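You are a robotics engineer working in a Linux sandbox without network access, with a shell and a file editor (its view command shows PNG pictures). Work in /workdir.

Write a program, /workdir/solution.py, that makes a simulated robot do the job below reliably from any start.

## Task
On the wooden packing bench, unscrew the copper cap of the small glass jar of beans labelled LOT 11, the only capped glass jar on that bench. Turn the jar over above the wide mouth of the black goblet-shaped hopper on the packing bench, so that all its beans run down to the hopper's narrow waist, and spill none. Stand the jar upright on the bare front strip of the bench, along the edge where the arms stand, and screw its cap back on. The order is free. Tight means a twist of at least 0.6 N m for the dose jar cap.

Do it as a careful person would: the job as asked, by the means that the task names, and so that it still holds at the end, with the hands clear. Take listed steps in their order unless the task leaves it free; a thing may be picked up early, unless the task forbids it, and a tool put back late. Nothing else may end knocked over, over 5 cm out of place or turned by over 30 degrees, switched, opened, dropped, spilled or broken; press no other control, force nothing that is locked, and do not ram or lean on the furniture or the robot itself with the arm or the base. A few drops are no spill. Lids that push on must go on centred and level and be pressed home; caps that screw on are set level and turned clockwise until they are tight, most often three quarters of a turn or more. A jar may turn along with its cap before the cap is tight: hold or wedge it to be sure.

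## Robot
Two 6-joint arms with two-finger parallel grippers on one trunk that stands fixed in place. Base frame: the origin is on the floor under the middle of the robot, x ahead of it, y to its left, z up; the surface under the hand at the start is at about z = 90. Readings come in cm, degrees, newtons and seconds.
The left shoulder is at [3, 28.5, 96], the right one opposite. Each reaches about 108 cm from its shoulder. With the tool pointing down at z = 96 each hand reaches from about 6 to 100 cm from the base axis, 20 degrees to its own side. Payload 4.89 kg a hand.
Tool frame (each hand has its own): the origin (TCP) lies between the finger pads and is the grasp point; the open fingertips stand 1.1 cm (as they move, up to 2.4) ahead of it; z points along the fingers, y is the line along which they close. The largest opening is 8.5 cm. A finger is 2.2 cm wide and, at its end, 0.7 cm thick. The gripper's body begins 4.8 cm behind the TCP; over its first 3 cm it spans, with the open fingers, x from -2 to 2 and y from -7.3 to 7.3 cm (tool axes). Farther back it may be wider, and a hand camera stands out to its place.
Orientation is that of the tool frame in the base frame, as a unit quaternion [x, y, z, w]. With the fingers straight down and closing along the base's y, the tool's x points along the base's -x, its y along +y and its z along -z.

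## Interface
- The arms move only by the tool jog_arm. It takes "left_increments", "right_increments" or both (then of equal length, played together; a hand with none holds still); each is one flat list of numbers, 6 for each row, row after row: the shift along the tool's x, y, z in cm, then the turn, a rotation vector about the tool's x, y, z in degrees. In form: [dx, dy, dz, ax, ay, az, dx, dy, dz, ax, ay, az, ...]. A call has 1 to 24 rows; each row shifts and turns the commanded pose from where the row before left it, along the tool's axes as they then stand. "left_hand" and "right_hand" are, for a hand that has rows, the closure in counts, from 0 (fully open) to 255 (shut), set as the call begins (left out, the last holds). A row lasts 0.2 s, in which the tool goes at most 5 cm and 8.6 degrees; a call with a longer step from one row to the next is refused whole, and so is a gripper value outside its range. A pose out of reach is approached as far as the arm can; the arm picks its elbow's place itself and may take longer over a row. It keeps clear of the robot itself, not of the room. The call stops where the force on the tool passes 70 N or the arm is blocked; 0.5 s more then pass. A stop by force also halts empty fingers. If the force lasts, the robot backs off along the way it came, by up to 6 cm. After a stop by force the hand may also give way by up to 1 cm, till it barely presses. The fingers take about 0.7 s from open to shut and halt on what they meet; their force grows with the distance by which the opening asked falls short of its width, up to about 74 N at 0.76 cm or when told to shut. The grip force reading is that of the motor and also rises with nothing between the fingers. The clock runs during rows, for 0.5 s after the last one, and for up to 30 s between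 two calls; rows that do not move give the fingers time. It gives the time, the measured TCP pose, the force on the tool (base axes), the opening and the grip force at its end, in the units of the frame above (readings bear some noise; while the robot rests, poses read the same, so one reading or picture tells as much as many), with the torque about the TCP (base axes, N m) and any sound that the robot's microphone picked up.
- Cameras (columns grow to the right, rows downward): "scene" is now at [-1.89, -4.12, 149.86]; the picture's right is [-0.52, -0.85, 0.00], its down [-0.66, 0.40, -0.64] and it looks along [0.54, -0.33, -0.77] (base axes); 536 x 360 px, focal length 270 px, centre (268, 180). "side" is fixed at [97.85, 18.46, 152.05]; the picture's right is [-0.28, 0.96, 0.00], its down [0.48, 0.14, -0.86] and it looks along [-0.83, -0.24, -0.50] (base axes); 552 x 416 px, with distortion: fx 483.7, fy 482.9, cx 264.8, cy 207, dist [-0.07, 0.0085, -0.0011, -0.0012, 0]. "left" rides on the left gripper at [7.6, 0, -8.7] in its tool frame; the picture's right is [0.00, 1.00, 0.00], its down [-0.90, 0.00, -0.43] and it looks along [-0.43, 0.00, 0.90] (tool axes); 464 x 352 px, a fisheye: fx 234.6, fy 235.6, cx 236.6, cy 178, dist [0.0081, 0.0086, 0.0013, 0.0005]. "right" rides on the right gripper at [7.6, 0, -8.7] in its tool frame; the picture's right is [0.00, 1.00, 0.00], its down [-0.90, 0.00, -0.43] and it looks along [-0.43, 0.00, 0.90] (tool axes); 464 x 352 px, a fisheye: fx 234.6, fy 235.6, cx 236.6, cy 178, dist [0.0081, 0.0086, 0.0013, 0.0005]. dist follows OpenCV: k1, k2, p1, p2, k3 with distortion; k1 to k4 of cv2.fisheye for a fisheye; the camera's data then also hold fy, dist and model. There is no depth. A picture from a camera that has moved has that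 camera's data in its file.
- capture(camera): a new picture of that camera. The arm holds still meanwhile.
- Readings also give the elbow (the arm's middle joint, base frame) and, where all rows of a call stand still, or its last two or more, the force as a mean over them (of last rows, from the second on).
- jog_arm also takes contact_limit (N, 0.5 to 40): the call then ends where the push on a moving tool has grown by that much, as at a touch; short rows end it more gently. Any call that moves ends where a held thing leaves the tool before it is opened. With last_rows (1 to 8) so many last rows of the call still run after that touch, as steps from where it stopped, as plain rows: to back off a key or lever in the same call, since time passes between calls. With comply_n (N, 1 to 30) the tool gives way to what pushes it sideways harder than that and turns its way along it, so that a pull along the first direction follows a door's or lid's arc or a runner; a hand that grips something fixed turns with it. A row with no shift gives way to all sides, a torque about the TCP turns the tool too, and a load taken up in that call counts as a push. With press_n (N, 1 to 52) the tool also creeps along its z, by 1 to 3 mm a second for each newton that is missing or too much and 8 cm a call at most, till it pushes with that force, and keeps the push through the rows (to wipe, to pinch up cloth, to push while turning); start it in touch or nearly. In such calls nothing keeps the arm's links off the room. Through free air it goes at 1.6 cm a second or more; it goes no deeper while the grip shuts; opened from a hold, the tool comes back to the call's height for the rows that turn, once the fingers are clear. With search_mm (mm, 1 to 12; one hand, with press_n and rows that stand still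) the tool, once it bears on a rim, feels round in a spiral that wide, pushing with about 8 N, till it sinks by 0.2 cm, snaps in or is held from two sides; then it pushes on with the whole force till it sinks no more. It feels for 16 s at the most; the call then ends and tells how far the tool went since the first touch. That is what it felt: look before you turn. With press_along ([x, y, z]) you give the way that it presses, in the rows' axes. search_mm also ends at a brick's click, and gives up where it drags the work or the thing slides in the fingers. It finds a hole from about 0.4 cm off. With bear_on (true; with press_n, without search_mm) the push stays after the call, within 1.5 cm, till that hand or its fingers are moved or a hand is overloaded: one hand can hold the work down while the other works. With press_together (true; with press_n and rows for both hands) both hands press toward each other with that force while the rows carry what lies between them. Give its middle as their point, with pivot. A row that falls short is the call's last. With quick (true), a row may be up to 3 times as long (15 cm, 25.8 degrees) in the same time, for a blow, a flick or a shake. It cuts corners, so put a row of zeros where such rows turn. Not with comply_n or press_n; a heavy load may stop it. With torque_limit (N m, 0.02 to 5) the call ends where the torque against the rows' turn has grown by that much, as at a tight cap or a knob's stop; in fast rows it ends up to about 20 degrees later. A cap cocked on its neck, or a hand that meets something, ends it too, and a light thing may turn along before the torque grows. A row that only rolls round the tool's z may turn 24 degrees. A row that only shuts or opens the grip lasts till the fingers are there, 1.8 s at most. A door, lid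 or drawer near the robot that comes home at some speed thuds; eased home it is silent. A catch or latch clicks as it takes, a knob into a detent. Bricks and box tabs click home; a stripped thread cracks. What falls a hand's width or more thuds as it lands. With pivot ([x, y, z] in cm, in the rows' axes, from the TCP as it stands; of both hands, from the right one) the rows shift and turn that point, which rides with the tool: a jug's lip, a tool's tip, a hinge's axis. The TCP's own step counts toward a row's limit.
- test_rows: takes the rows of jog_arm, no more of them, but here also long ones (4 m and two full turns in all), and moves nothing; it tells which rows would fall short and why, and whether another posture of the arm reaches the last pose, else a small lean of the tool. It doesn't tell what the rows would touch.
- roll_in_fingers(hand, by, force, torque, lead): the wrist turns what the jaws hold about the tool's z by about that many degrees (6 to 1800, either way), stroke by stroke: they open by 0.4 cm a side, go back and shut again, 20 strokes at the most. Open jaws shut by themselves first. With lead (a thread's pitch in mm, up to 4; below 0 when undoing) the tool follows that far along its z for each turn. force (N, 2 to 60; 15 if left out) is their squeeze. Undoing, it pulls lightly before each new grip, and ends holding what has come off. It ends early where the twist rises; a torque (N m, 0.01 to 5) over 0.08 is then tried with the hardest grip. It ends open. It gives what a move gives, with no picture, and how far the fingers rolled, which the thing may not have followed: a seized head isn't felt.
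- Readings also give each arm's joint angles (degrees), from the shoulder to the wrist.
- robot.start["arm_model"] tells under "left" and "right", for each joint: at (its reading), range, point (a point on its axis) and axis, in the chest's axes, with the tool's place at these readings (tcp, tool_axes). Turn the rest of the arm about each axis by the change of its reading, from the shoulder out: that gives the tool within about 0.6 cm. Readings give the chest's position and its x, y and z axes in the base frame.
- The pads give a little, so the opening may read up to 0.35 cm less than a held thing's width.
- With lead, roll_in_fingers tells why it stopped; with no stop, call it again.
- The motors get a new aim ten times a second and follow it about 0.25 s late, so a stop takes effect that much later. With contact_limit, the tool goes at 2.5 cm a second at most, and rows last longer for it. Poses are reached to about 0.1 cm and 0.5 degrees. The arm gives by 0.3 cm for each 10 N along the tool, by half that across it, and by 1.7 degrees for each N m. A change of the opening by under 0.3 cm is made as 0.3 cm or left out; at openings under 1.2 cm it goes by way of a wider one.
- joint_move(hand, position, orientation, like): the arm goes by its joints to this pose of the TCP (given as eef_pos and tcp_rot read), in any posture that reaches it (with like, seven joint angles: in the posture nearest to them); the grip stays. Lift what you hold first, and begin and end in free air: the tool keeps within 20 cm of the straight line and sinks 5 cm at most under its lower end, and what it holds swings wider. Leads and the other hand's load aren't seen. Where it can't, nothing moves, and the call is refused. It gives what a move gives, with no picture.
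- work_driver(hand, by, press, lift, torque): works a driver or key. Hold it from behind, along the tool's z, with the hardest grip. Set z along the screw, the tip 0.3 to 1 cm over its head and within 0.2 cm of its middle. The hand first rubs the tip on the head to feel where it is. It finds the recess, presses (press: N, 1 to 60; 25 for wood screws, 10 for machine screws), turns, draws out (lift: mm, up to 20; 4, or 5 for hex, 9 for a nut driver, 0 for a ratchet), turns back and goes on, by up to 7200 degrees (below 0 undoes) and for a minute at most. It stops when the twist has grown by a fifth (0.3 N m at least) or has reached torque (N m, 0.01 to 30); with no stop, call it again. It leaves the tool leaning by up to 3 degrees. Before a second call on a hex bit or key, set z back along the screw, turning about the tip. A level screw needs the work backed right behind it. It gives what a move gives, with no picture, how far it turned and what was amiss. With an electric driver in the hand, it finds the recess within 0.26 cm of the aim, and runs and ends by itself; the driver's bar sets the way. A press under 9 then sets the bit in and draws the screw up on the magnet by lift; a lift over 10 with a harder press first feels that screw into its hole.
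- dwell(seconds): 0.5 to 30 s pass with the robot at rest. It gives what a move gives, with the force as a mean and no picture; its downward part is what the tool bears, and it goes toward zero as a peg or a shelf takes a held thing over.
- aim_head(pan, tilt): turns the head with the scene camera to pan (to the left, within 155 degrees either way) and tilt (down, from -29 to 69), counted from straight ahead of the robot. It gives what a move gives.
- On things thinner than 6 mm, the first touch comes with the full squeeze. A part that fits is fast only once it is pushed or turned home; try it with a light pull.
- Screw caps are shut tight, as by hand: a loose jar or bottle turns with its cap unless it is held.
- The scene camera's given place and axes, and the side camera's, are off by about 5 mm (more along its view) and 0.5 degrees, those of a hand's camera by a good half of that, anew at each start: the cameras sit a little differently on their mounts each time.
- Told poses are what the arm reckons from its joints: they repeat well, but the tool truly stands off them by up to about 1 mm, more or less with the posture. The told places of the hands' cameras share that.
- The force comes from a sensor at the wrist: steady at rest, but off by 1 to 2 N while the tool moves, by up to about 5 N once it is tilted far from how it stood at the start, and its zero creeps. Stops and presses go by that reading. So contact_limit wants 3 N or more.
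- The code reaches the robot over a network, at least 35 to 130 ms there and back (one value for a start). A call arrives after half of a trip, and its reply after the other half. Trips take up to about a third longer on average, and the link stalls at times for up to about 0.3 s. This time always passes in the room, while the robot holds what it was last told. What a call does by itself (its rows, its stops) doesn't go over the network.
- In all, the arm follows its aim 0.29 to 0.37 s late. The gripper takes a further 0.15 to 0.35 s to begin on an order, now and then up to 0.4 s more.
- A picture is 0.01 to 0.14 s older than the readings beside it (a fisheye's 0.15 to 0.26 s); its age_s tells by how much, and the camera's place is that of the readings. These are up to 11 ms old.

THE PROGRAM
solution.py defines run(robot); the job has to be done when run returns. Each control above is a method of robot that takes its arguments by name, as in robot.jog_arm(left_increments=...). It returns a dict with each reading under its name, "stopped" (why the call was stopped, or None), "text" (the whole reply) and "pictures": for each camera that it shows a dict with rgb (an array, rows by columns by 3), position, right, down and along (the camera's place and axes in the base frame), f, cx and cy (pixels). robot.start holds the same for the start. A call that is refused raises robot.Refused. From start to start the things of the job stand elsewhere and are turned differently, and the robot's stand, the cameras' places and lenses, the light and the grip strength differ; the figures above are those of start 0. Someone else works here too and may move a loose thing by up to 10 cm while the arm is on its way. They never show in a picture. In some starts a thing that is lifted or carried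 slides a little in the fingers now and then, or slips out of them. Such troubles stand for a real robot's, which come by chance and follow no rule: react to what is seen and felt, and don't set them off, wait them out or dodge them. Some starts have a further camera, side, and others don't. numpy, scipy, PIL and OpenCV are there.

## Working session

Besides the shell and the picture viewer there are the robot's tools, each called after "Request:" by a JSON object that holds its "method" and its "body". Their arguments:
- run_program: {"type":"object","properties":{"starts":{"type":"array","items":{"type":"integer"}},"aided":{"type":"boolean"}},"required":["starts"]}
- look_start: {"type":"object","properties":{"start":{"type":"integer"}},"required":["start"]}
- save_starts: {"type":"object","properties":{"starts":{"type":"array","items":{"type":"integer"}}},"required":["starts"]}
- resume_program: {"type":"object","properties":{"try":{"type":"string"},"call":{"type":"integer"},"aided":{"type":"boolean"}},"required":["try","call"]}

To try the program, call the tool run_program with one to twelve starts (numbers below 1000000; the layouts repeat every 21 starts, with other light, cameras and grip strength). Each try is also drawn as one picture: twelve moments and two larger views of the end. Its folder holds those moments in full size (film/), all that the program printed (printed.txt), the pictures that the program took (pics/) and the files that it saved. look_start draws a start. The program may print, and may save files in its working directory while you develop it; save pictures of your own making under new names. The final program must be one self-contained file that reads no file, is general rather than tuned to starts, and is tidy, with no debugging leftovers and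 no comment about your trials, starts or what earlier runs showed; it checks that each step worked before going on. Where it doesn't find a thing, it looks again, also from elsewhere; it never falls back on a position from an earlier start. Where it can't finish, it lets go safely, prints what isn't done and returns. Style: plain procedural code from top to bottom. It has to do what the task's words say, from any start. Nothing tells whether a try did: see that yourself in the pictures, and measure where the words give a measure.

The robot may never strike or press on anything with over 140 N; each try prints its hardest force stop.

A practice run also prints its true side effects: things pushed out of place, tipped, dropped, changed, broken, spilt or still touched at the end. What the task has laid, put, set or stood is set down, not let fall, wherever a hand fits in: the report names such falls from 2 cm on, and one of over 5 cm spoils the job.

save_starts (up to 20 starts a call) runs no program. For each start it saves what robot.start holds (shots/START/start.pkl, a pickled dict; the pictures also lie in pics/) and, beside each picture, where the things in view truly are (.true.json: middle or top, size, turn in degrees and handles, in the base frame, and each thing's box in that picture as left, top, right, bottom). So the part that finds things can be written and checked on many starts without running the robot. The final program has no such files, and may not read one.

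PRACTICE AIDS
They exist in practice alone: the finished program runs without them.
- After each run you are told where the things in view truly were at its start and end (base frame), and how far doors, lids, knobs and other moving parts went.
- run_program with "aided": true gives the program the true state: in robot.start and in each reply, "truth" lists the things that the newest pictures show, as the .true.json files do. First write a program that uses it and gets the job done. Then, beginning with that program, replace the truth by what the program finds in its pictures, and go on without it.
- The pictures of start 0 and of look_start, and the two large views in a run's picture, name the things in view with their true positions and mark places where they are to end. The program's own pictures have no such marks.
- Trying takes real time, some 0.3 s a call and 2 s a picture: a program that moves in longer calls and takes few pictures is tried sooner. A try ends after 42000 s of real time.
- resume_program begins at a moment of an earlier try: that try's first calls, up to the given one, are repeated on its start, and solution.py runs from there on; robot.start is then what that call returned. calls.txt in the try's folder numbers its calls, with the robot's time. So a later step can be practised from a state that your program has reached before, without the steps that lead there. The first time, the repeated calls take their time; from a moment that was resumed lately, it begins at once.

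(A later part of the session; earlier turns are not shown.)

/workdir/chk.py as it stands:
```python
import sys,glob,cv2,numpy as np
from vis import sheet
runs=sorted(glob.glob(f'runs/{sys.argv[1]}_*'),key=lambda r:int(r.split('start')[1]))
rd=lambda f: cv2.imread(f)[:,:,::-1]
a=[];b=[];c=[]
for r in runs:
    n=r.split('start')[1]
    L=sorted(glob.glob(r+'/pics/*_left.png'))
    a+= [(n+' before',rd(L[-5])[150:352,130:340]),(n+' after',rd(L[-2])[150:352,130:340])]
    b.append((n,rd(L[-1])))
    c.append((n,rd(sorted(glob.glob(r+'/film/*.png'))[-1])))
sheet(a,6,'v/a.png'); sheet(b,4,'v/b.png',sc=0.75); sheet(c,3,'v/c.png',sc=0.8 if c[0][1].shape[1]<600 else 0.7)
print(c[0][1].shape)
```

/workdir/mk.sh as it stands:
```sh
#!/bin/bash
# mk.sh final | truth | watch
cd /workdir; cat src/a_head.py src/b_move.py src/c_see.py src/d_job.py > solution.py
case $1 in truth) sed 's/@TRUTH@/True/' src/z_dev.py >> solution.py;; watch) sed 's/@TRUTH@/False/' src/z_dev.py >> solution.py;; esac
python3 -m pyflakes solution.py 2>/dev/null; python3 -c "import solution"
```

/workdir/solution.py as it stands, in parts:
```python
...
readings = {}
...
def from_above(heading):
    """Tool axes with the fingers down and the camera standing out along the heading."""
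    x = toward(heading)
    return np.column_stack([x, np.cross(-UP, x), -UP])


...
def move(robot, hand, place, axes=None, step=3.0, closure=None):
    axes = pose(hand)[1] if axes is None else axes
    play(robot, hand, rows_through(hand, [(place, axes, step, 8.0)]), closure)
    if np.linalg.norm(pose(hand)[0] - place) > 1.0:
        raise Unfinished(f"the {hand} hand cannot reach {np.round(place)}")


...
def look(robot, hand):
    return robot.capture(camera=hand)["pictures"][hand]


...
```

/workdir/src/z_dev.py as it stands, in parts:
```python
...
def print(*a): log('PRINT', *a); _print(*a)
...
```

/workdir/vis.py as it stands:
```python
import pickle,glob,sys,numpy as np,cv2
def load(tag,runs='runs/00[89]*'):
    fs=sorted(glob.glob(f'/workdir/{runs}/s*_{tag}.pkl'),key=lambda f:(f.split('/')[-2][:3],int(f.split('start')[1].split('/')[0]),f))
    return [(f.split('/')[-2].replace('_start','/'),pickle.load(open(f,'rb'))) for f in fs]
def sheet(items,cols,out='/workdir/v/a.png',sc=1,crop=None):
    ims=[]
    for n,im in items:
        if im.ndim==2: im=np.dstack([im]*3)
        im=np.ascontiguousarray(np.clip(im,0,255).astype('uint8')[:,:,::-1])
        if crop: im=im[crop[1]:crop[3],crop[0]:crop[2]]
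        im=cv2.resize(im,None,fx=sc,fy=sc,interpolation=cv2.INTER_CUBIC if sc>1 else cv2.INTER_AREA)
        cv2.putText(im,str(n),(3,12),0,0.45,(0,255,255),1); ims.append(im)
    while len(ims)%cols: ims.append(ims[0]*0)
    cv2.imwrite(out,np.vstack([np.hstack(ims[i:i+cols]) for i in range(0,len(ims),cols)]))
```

View /workdir/v/a.png

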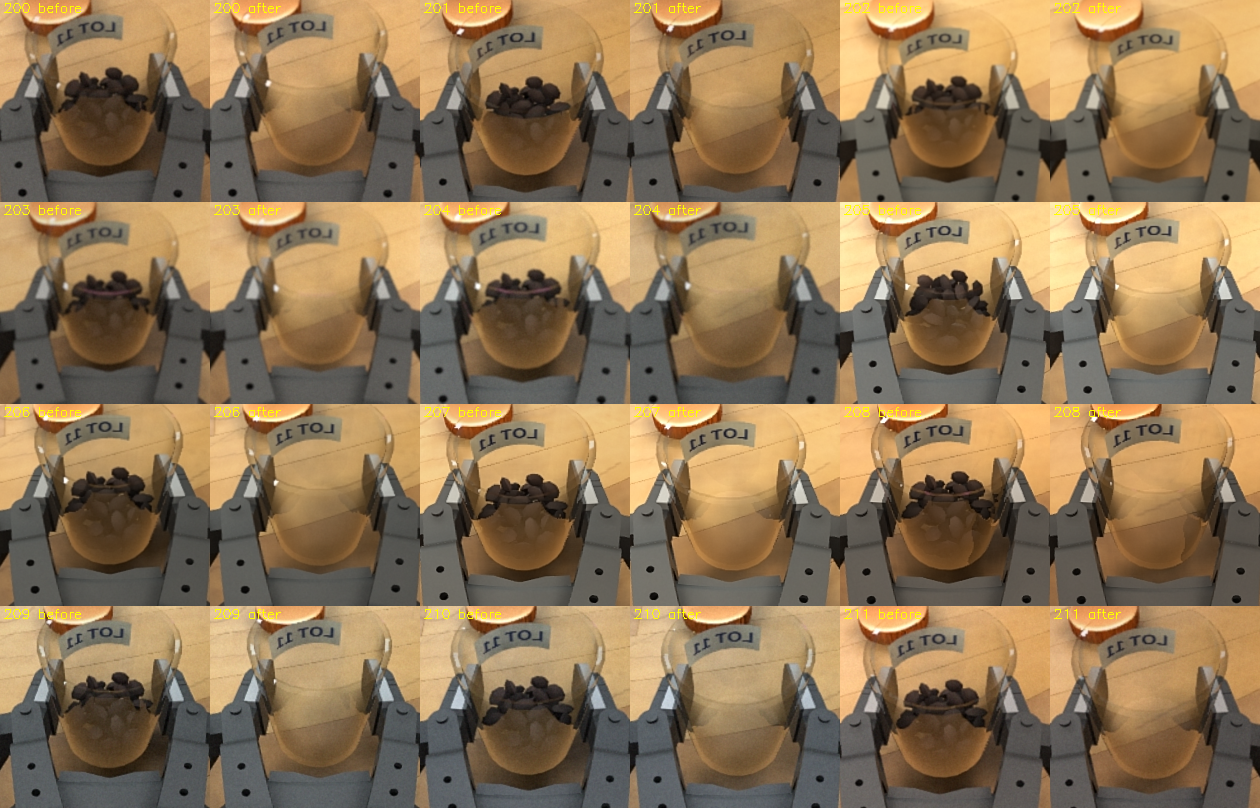

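View /workdir/v/b.png

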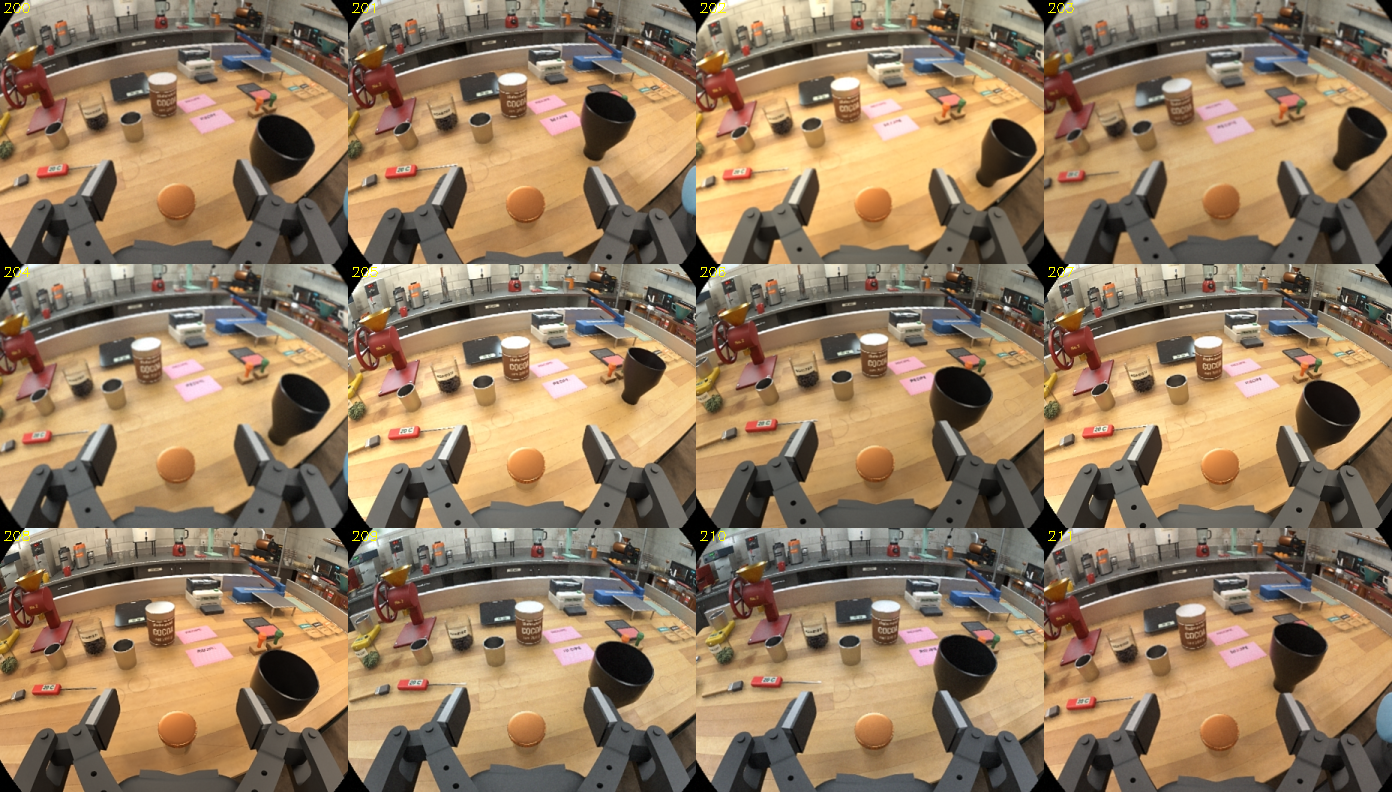

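View /workdir/v/c.png

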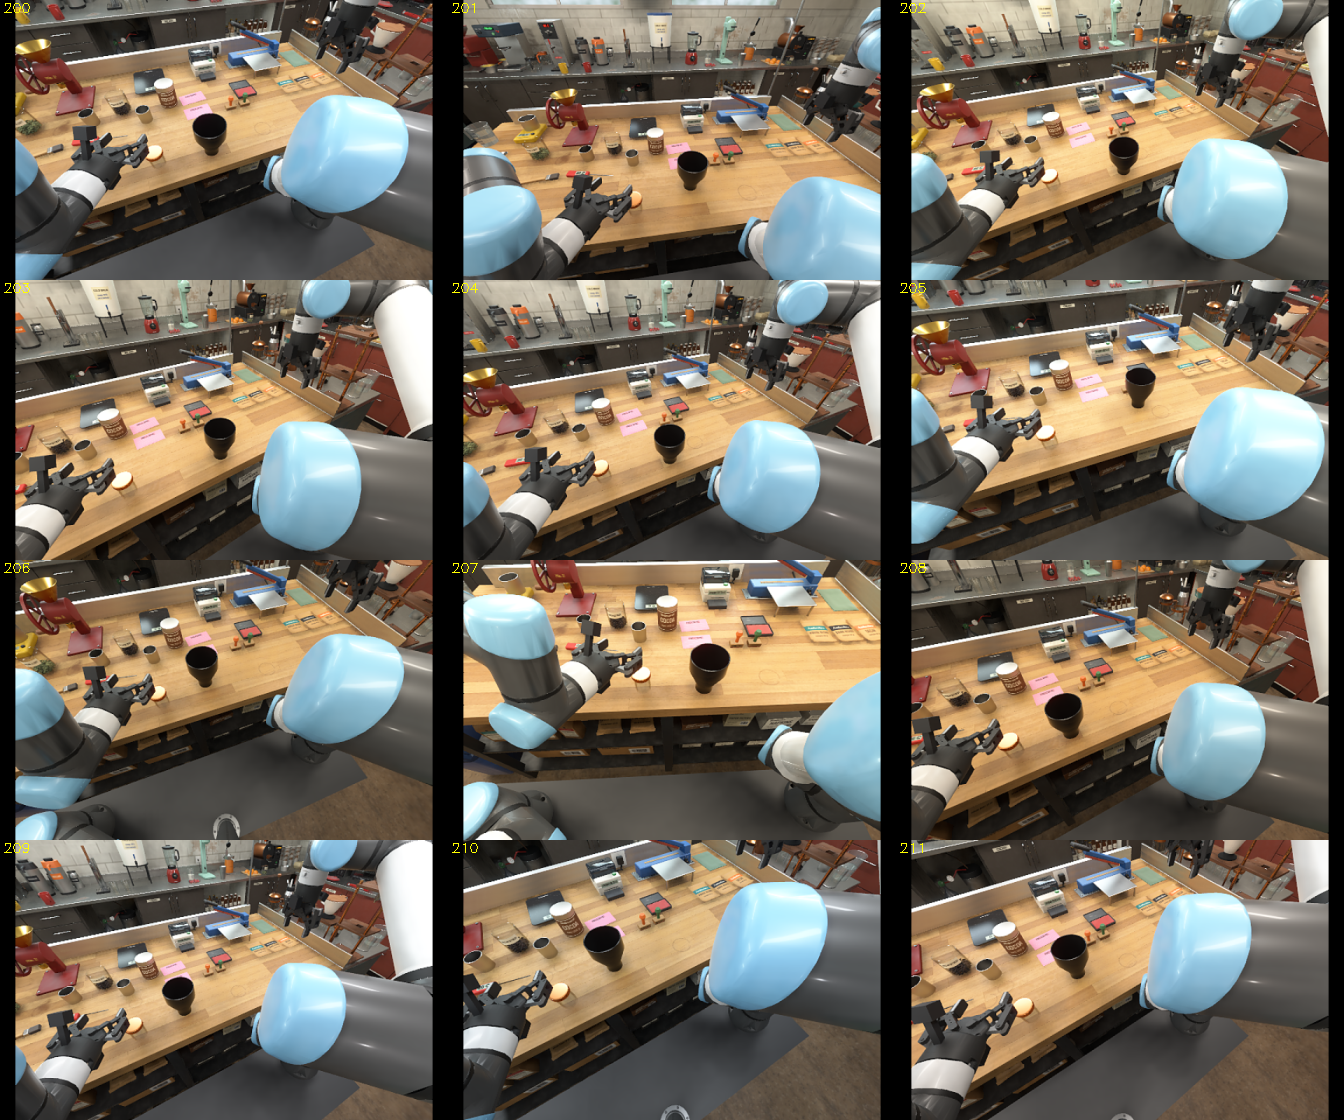

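```bash
cd /workdir && cp solution.py final_ok.py && tail -3 runs/026_start209/calls.txt && cat >> solution.py <<'EOF'


def run(robot):
    readings.update(robot.start)
    for z in (124, 114):
        move(robot, "right", np.array([43.3, -6.6, 124.0]) + [0, 7.0, 0], from_above(-90), step=4.5)
        axes = from_above(-90) @ Rotation.from_euler("Y", 25, degrees=True).as_matrix()
        camera = axes @ np.array([7.6, 0, -8.7])
        move(robot, "right", np.array([43.3 - camera[0], -6.6 - camera[1], z]), axes)
        look(robot, "right")
EOF
```

```text
127 260.9 s jog_arm
128 263.1 s jog_arm
129 263.2 s capture
```

Request:
{"method": "resume_program", "body": {"try": "026_start209", "call": 129, "aided": true}}

```text
start 209: the program ran to its end; ended at 273 s after 6 calls; force stops 0; side effects: none; picture: runs/027_start209/film.png
truly, at the start (base frame, cm): single dose jar middle [48.0, 10.0, 93.7], turned 90.0 degrees; spare hopper middle [43.3, -6.6, 97.5], turned 156.0 degrees; bench edge top [42.5, 5.0, 90.0], turned -90.0 degrees; dose jar cap middle [48.0, 10.0, 97.1], turned 90.0 degrees; dosing cup middle [66.0, 15.0, 93.3], turned -90.0 degrees; decaf stamp middle [60.0, -25.0, 93.5], turned -90.0 degrees; probe thermometer middle [59.9, 34.3, 90.9], turned -100.0 degrees
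truly, at the end (base frame, cm): single dose jar middle [39.9, 12.6, 93.7], turned 94.0 degrees; spare hopper middle [43.3, -6.6, 97.5], turned 156.0 degrees; bench edge top [42.5, 5.0, 90.0], turned -90.0 degrees; dose jar cap middle [39.9, 12.6, 97.1], turned -106.0 degrees; index card middle [63.0, -9.0, 90.1], turned -87.0 degrees; decaf stamp middle [60.0, -25.0, 93.5], turned -90.0 degrees; caddy tin middle [74.0, 3.0, 96.0], turned -90.0 degrees; dosing cup middle [66.0, 15.0, 93.3], turned -90.0 degrees; index card middle [74.0, -9.0, 90.1], turned -84.0 degrees; passed stamp middle [60.0, -32.5, 93.5], turned -90.0 degrees; probe thermometer middle [59.9, 34.3, 90.9], turned -100.0 degrees
```

```bash
cd /workdir && ./mk.sh final && cmp solution.py final_ok.py && cmp solution.py runs/026_start200/solution.py && echo "restored: same as the 12 unaided tries" && ls runs/027_start209/pics | grep png && python3 - <<'EOF'
import glob,cv2,numpy as np
fs=sorted(glob.glob('runs/027_start209/pics/*_right.png'))[-2:]
ims=[cv2.resize((255*(cv2.imread(f)/255.)**0.5).astype('uint8')[68:288,126:346],None,fx=2.6,fy=2.6,interpolation=cv2.INTER_CUBIC) for f in fs]
cv2.imwrite('v/hop.png',np.hstack(ims)); print(fs)
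EOF
```

```text
restored: same as the 12 unaided tries
161_left.png
165_right.png
168_right.png
['runs/027_start209/pics/165_right.png', 'runs/027_start209/pics/168_right.png']
```

View /workdir/v/hop.png

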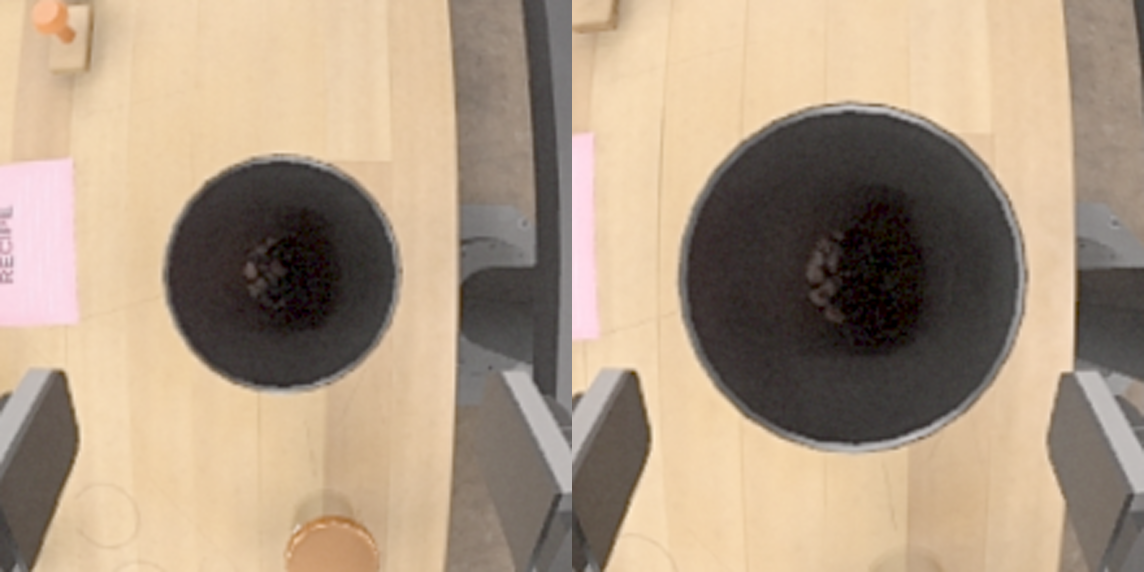

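Request:
{"method": "run_program", "body": {"starts": [212,213,214,215,216,217,218,219,220,5003,70011,912345], "aided": false}}

```text
start 212: the program ran to its end; ended at 253 s after 129 calls; force stops 0; side effects: none; picture: runs/028_start212/film.png
truly, at the start (base frame, cm): single dose jar middle [48.0, 10.0, 93.7], turned 90.0 degrees; spare hopper middle [40.9, -19.3, 97.5], turned 30.0 degrees; bench edge top [42.5, 5.0, 90.0], turned -90.0 degrees; dose jar cap middle [48.0, 10.0, 97.1], turned 90.0 degrees; decaf stamp middle [60.0, -25.0, 93.5], turned -90.0 degrees; index card middle [63.0, -9.0, 90.1], turned -87.0 degrees
truly, at the end (base frame, cm): single dose jar middle [39.8, 8.0, 93.7], turned 85.0 degrees; spare hopper middle [40.9, -19.3, 97.5], turned 30.0 degrees; bench edge top [42.5, 5.0, 90.0], turned -90.0 degrees; dose jar cap middle [39.8, 8.0, 97.1], turned -115.0 degrees; dosing cup middle [66.0, 15.0, 93.3], turned -90.0 degrees; index card middle [63.0, -9.0, 90.1], turned -87.0 degrees; passed stamp middle [60.0, -32.5, 93.5], turned -90.0 degrees; caddy tin middle [74.0, 3.0, 96.0], turned -90.0 degrees
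truly, parts that move: kitchen scale tare button slides from 0 (shut) to 2 (open) mm: -0 at the start, -0 to -0 on the way, -0 at the end
Done.

start 213: the program ran to its end; ended at 247 s after 130 calls; force stops 0; side effects: none; picture: runs/028_start213/film.png
truly, at the start (base frame, cm): single dose jar middle [48.0, 10.0, 93.7], turned 90.0 degrees; spare hopper middle [47.4, -29.0, 97.5], turned -94.0 degrees; bench edge top [42.5, 5.0, 90.0], turned -90.0 degrees; dose jar cap middle [48.0, 10.0, 97.1], turned 90.0 degrees
truly, at the end (base frame, cm): single dose jar middle [39.9, 7.9, 93.7], turned 85.0 degrees; spare hopper middle [47.4, -29.0, 97.5], turned -94.0 degrees; bench edge top [42.5, 5.0, 90.0], turned -90.0 degrees; dose jar cap middle [39.9, 7.9, 97.1], turned -113.0 degrees; dosing cup middle [66.0, 15.0, 93.3], turned -90.0 degrees; index card middle [63.0, -9.0, 90.1], turned -87.0 degrees; passed stamp middle [60.0, -32.5, 93.5], turned -90.0 degrees; caddy tin middle [74.0, 3.0, 96.0], turned -90.0 degrees
Done.

start 214: the program ran to its end; ended at 258 s after 129 calls; force stops 0; side effects: none; picture: runs/028_start214/film.png
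truly, at the start (base frame, cm): single dose jar middle [43.0, 10.0, 93.7], turned 90.0 degrees; spare hopper middle [43.8, -3.5, 97.5], turned 163.0 degrees; bench edge top [37.5, 5.0, 90.0], turned -90.0 degrees; dose jar cap middle [43.0, 10.0, 97.1], turned 90.0 degrees; decaf stamp middle [55.0, -25.0, 93.5], turned -90.0 degrees; index card middle [58.0, -9.0, 90.1], turned -87.0 degrees
truly, at the end (base frame, cm): single dose jar middle [34.6, 16.1, 93.7], turned 101.0 degrees; spare hopper middle [43.8, -3.5, 97.5], turned 163.0 degrees; bench edge top [37.5, 5.0, 90.0], turned -90.0 degrees; dose jar cap middle [34.6, 16.1, 97.1], turned -104.0 degrees; dosing cup middle [61.0, 15.0, 93.3], turned -90.0 degrees; passed stamp middle [55.0, -32.5, 93.5], turned -90.0 degrees; sample pouch middle [62.0, -63.0, 90.6]; probe thermometer middle [54.9, 34.3, 90.9], turned -100.0 degrees; decaf stamp middle [55.0, -25.0, 93.5], turned -90.0 degrees
Done.

start 215: the program ran to its end; ended at 248 s after 128 calls; force stops 0; side effects: none; picture: runs/028_start215/film.png
truly, at the start (base frame, cm): single dose jar middle [48.0, 15.0, 93.7], turned 90.0 degrees; spare hopper middle [37.0, -0.7, 97.5], turned -116.0 degrees; bench edge top [42.5, 10.0, 90.0], turned -90.0 degrees; dose jar cap middle [48.0, 15.0, 97.1], turned 90.0 degrees; probe thermometer middle [59.9, 39.3, 90.9], turned -100.0 degrees; dosing cup middle [66.0, 20.0, 93.3], turned -90.0 degrees; decaf stamp middle [60.0, -20.0, 93.5], turned -90.0 degrees; cup of grounds middle [72.0, 43.0, 93.3], turned -90.0 degrees; index card middle [63.0, -4.0, 90.1], turned -87.0 degrees; roasted bean jar middle [76.0, 30.0, 95.0], turned -90.0 degrees; passed stamp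 middle [60.0, -27.5, 93.5], turned -90.0 degrees
truly, at the end (base frame, cm): single dose jar middle [40.2, 19.2, 93.7], turned 108.0 degrees; spare hopper middle [37.0, -0.7, 97.5], turned -116.0 degrees; bench edge top [42.5, 10.0, 90.0], turned -90.0 degrees; dose jar cap middle [40.2, 19.2, 97.1], turned -95.0 degrees; dosing cup middle [66.0, 20.0, 93.3], turned -90.0 degrees; probe thermometer middle [59.9, 39.3, 90.9], turned -100.0 degrees; sample pouch middle [67.0, -58.0, 90.6]; index card middle [63.0, -4.0, 90.1], turned -87.0 degrees
Done.

start 216: the program ran to its end; ended at 264 s after 134 calls; force stops 0; side effects: none; picture: runs/028_start216/film.png
truly, at the start (base frame, cm): single dose jar middle [53.0, 10.0, 93.7], turned 90.0 degrees; spare hopper middle [52.8, -31.4, 97.5], turned -55.0 degrees; bench edge top [47.5, 5.0, 90.0], turned -90.0 degrees; dose jar cap middle [53.0, 10.0, 97.1], turned 90.0 degrees
truly, at the end (base frame, cm): single dose jar middle [45.1, 8.0, 93.7], turned 85.0 degrees; spare hopper middle [52.8, -31.4, 97.5], turned -56.0 degrees; bench edge top [47.5, 5.0, 90.0], turned -90.0 degrees; dose jar cap middle [45.1, 8.0, 97.1], turned -128.0 degrees; dosing cup middle [71.0, 15.0, 93.3], turned -90.0 degrees; index card middle [68.0, -9.0, 90.1], turned -87.0 degrees; caddy tin middle [79.0, 3.0, 96.0], turned -90.0 degrees
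truly, parts that move: kitchen scale tare button slides from 0 (shut) to 2 (open) mm: -0 at the start, -0 to -0 on the way, -0 at the end
Done.

start 217: the program ran to its end; ended at 263 s after 129 calls; force stops 0; side effects: none; picture: runs/028_start217/film.png
truly, at the start (base frame, cm): single dose jar middle [53.0, 10.0, 93.7], turned 90.0 degrees; spare hopper middle [50.2, -24.9, 97.5], turned 101.0 degrees; bench edge top [47.5, 5.0, 90.0], turned -90.0 degrees; dose jar cap middle [53.0, 10.0, 97.1], turned 90.0 degrees
truly, at the end (base frame, cm): single dose jar middle [45.2, 8.0, 93.7], turned 86.0 degrees; spare hopper middle [50.2, -24.9, 97.5], turned 101.0 degrees; bench edge top [47.5, 5.0, 90.0], turned -90.0 degrees; dose jar cap middle [45.2, 8.0, 97.1], turned -116.0 degrees; dosing cup middle [71.0, 15.0, 93.3], turned -90.0 degrees; index card middle [68.0, -9.0, 90.1], turned -87.0 degrees; caddy tin middle [79.0, 3.0, 96.0], turned -90.0 degrees
Done.

start 218: the program ran to its end; ended at 259 s after 128 calls; force stops 0; side effects: none; picture: runs/028_start218/film.png
truly, at the start (base frame, cm): single dose jar middle [48.0, 15.0, 93.7], turned 90.0 degrees; spare hopper middle [45.8, -1.3, 97.5], turned 75.0 degrees; bench edge top [42.5, 10.0, 90.0], turned -90.0 degrees; dose jar cap middle [48.0, 15.0, 97.1], turned 90.0 degrees; dosing cup middle [66.0, 20.0, 93.3], turned -90.0 degrees; probe thermometer middle [59.9, 39.3, 90.9], turned -100.0 degrees; decaf stamp middle [60.0, -20.0, 93.5], turned -90.0 degrees; roasted bean jar middle [76.0, 30.0, 95.0], turned -90.0 degrees; cup of grounds middle [72.0, 43.0, 93.3], turned -90.0 degrees; index card middle [63.0,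 -4.0, 90.1], turned -87.0 degrees; passed stamp middle [60.0, -27.5, 93.5], turned -90.0 degrees; caddy tin middle [74.0, 8.0, 96.0], turned -90.0 degrees
truly, at the end (base frame, cm): single dose jar middle [40.2, 17.9, 93.7], turned 104.0 degrees; spare hopper middle [45.8, -1.3, 97.5], turned 75.0 degrees; bench edge top [42.5, 10.0, 90.0], turned -90.0 degrees; dose jar cap middle [40.2, 17.9, 97.1], turned -100.0 degrees; dosing cup middle [66.0, 20.0, 93.3], turned -90.0 degrees; index card middle [63.0, -4.0, 90.1], turned -87.0 degrees; probe thermometer middle [59.9, 39.3, 90.9], turned -100.0 degrees; sample pouch middle [67.0, -58.0, 90.6]
Done.

start 219: the program ran to its end; ended at 266 s after 129 calls; force stops 0; side effects: none; picture: runs/028_start219/film.png
truly, at the start (base frame, cm): single dose jar middle [48.0, 10.0, 93.7], turned 90.0 degrees; spare hopper middle [37.3, -8.9, 97.5], turned 137.0 degrees; bench edge top [42.5, 5.0, 90.0], turned -90.0 degrees; dose jar cap middle [48.0, 10.0, 97.1], turned 90.0 degrees
truly, at the end (base frame, cm): single dose jar middle [40.2, 10.3, 93.7], turned 89.0 degrees; spare hopper middle [37.3, -8.9, 97.5], turned 137.0 degrees; bench edge top [42.5, 5.0, 90.0], turned -90.0 degrees; dose jar cap middle [40.2, 10.3, 97.1], turned -109.0 degrees; dosing cup middle [66.0, 15.0, 93.3], turned -90.0 degrees; passed stamp middle [60.0, -32.5, 93.5], turned -90.0 degrees; index card middle [63.0, -9.0, 90.1], turned -87.0 degrees; probe thermometer middle [59.9, 34.3, 90.9], turned -100.0 degrees
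Done.

start 220: the program ran to its end; ended at 250 s after 129 calls; force stops 0; side effects: none; picture: runs/028_start220/film.png
truly, at the start (base frame, cm): single dose jar middle [48.0, 10.0, 93.7], turned 90.0 degrees; spare hopper middle [49.6, -24.0, 97.5], turned -176.0 degrees; bench edge top [42.5, 5.0, 90.0], turned -90.0 degrees; dose jar cap middle [48.0, 10.0, 97.1], turned 90.0 degrees
truly, at the end (base frame, cm): single dose jar middle [39.6, 8.0, 93.7], turned 86.0 degrees; spare hopper middle [49.6, -24.0, 97.5], turned -176.0 degrees; bench edge top [42.5, 5.0, 90.0], turned -90.0 degrees; dose jar cap middle [39.6, 8.0, 97.1], turned -115.0 degrees; dosing cup middle [66.0, 15.0, 93.3], turned -90.0 degrees; index card middle [63.0, -9.0, 90.1], turned -87.0 degrees; passed stamp middle [60.0, -32.5, 93.5], turned -90.0 degrees
Done.

start 5003: the program ran to its end; ended at 267 s after 129 calls; force stops 0; side effects: none; picture: runs/028_start5003/film.png
truly, at the start (base frame, cm): single dose jar middle [48.0, 15.0, 93.7], turned 90.0 degrees; spare hopper middle [37.0, -0.7, 97.5], turned -116.0 degrees; bench edge top [42.5, 10.0, 90.0], turned -90.0 degrees; dose jar cap middle [48.0, 15.0, 97.1], turned 90.0 degrees; decaf stamp middle [60.0, -20.0, 93.5], turned -90.0 degrees
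truly, at the end (base frame, cm): single dose jar middle [39.5, 19.0, 93.7], turned 107.0 degrees; spare hopper middle [37.0, -0.7, 97.5], turned -116.0 degrees; bench edge top [42.5, 10.0, 90.0], turned -90.0 degrees; dose jar cap middle [39.5, 19.0, 97.1], turned -97.0 degrees; dosing cup middle [66.0, 20.0, 93.3], turned -90.0 degrees; sample pouch middle [67.0, -58.0, 90.6]; probe thermometer middle [59.9, 39.3, 90.9], turned -100.0 degrees; index card middle [63.0, -4.0, 90.1], turned -87.0 degrees
Done.

start 70011: the program ran to its end; ended at 242 s after 129 calls; force stops 0; side effects: none; picture: runs/028_start70011/film.png
truly, at the start (base frame, cm): single dose jar middle [53.0, 5.0, 93.7], turned 90.0 degrees; spare hopper middle [43.6, -13.6, 97.5], turned -94.0 degrees; bench edge top [47.5, 0.0, 90.0], turned -90.0 degrees; dose jar cap middle [53.0, 5.0, 97.1], turned 90.0 degrees; probe thermometer middle [64.9, 29.3, 90.9], turned -100.0 degrees
truly, at the end (base frame, cm): single dose jar middle [44.4, 8.0, 93.7], turned 86.0 degrees; spare hopper middle [43.6, -13.6, 97.5], turned -94.0 degrees; bench edge top [47.5, 0.0, 90.0], turned -90.0 degrees; dose jar cap middle [44.4, 8.0, 97.1], turned -114.0 degrees; dosing cup middle [71.0, 10.0, 93.3], turned -90.0 degrees; probe thermometer middle [64.9, 29.3, 90.9], turned -100.0 degrees; passed stamp middle [65.0, -37.5, 93.5], turned -90.0 degrees
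Done.

start 912345: the program ran to its end; ended at 258 s after 129 calls; force stops 0; side effects: none; picture: runs/028_start912345/film.png
truly, at the start (base frame, cm): single dose jar middle [48.0, 10.0, 93.7], turned 90.0 degrees; spare hopper middle [46.5, -5.5, 97.5], turned 139.0 degrees; bench edge top [42.5, 5.0, 90.0], turned -90.0 degrees; dose jar cap middle [48.0, 10.0, 97.1], turned 90.0 degrees
truly, at the end (base frame, cm): single dose jar middle [39.9, 14.1, 93.7], turned 97.0 degrees; spare hopper middle [46.5, -5.5, 97.5], turned 139.0 degrees; bench edge top [42.5, 5.0, 90.0], turned -90.0 degrees; dose jar cap middle [39.9, 14.1, 97.1], turned -105.0 degrees; dosing cup middle [66.0, 15.0, 93.3], turned -90.0 degrees; passed stamp middle [60.0, -32.5, 93.5], turned -90.0 degrees; probe thermometer middle [59.9, 34.3, 90.9], turned -100.0 degrees
Done.
```

```bash
cd /workdir && python3 chk.py 028 && cmp solution.py runs/028_start212/solution.py && cmp solution.py runs/026_start200/solution.py && echo same && grep -n "^def run" solution.py
```

```text
(400, 640, 3)
same
701:def run(robot):
```

View /workdir/v/a.png

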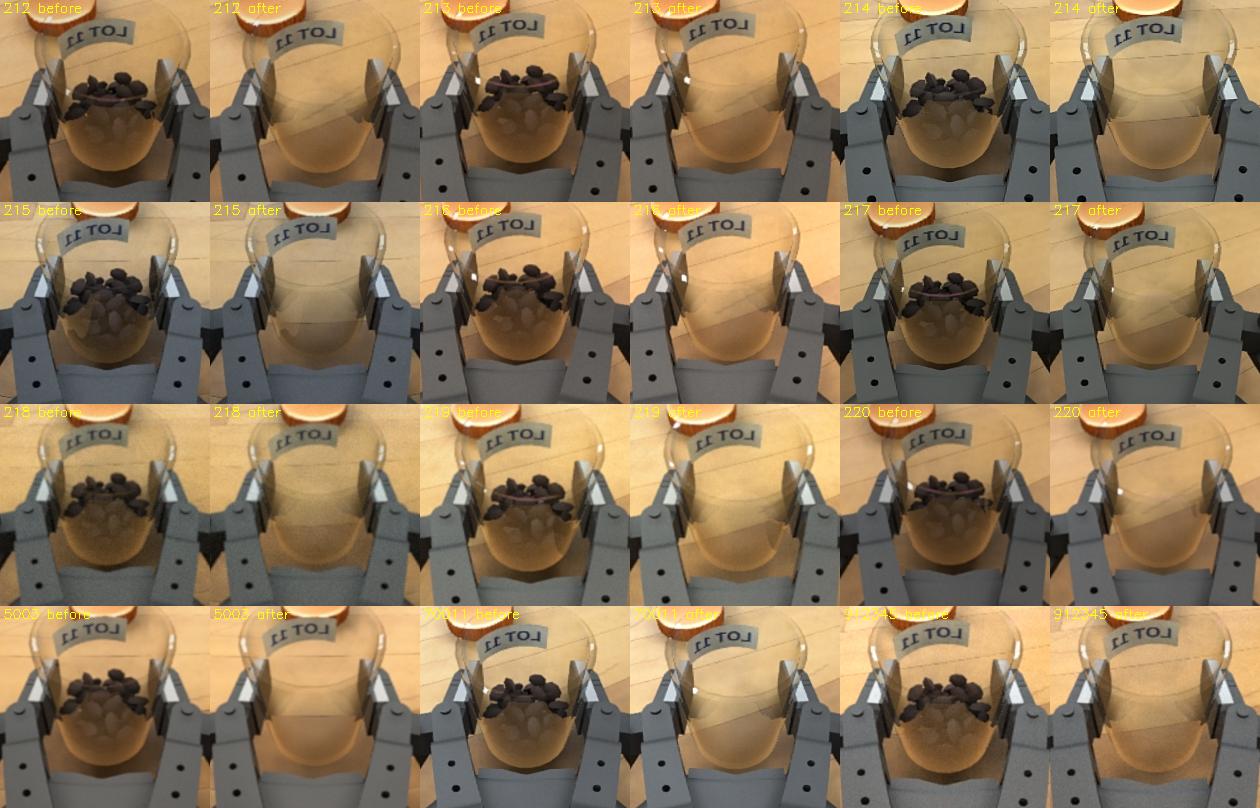

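View /workdir/v/b.png

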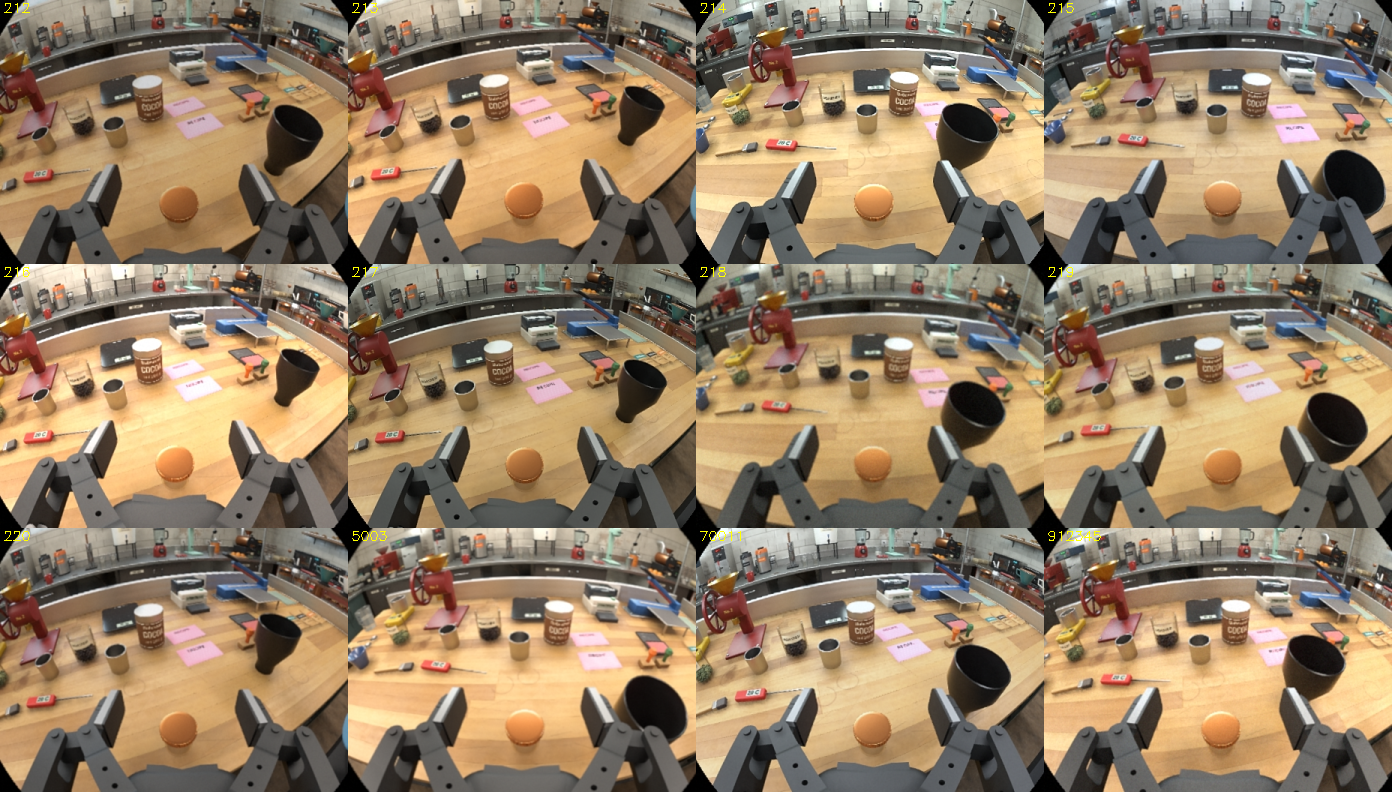

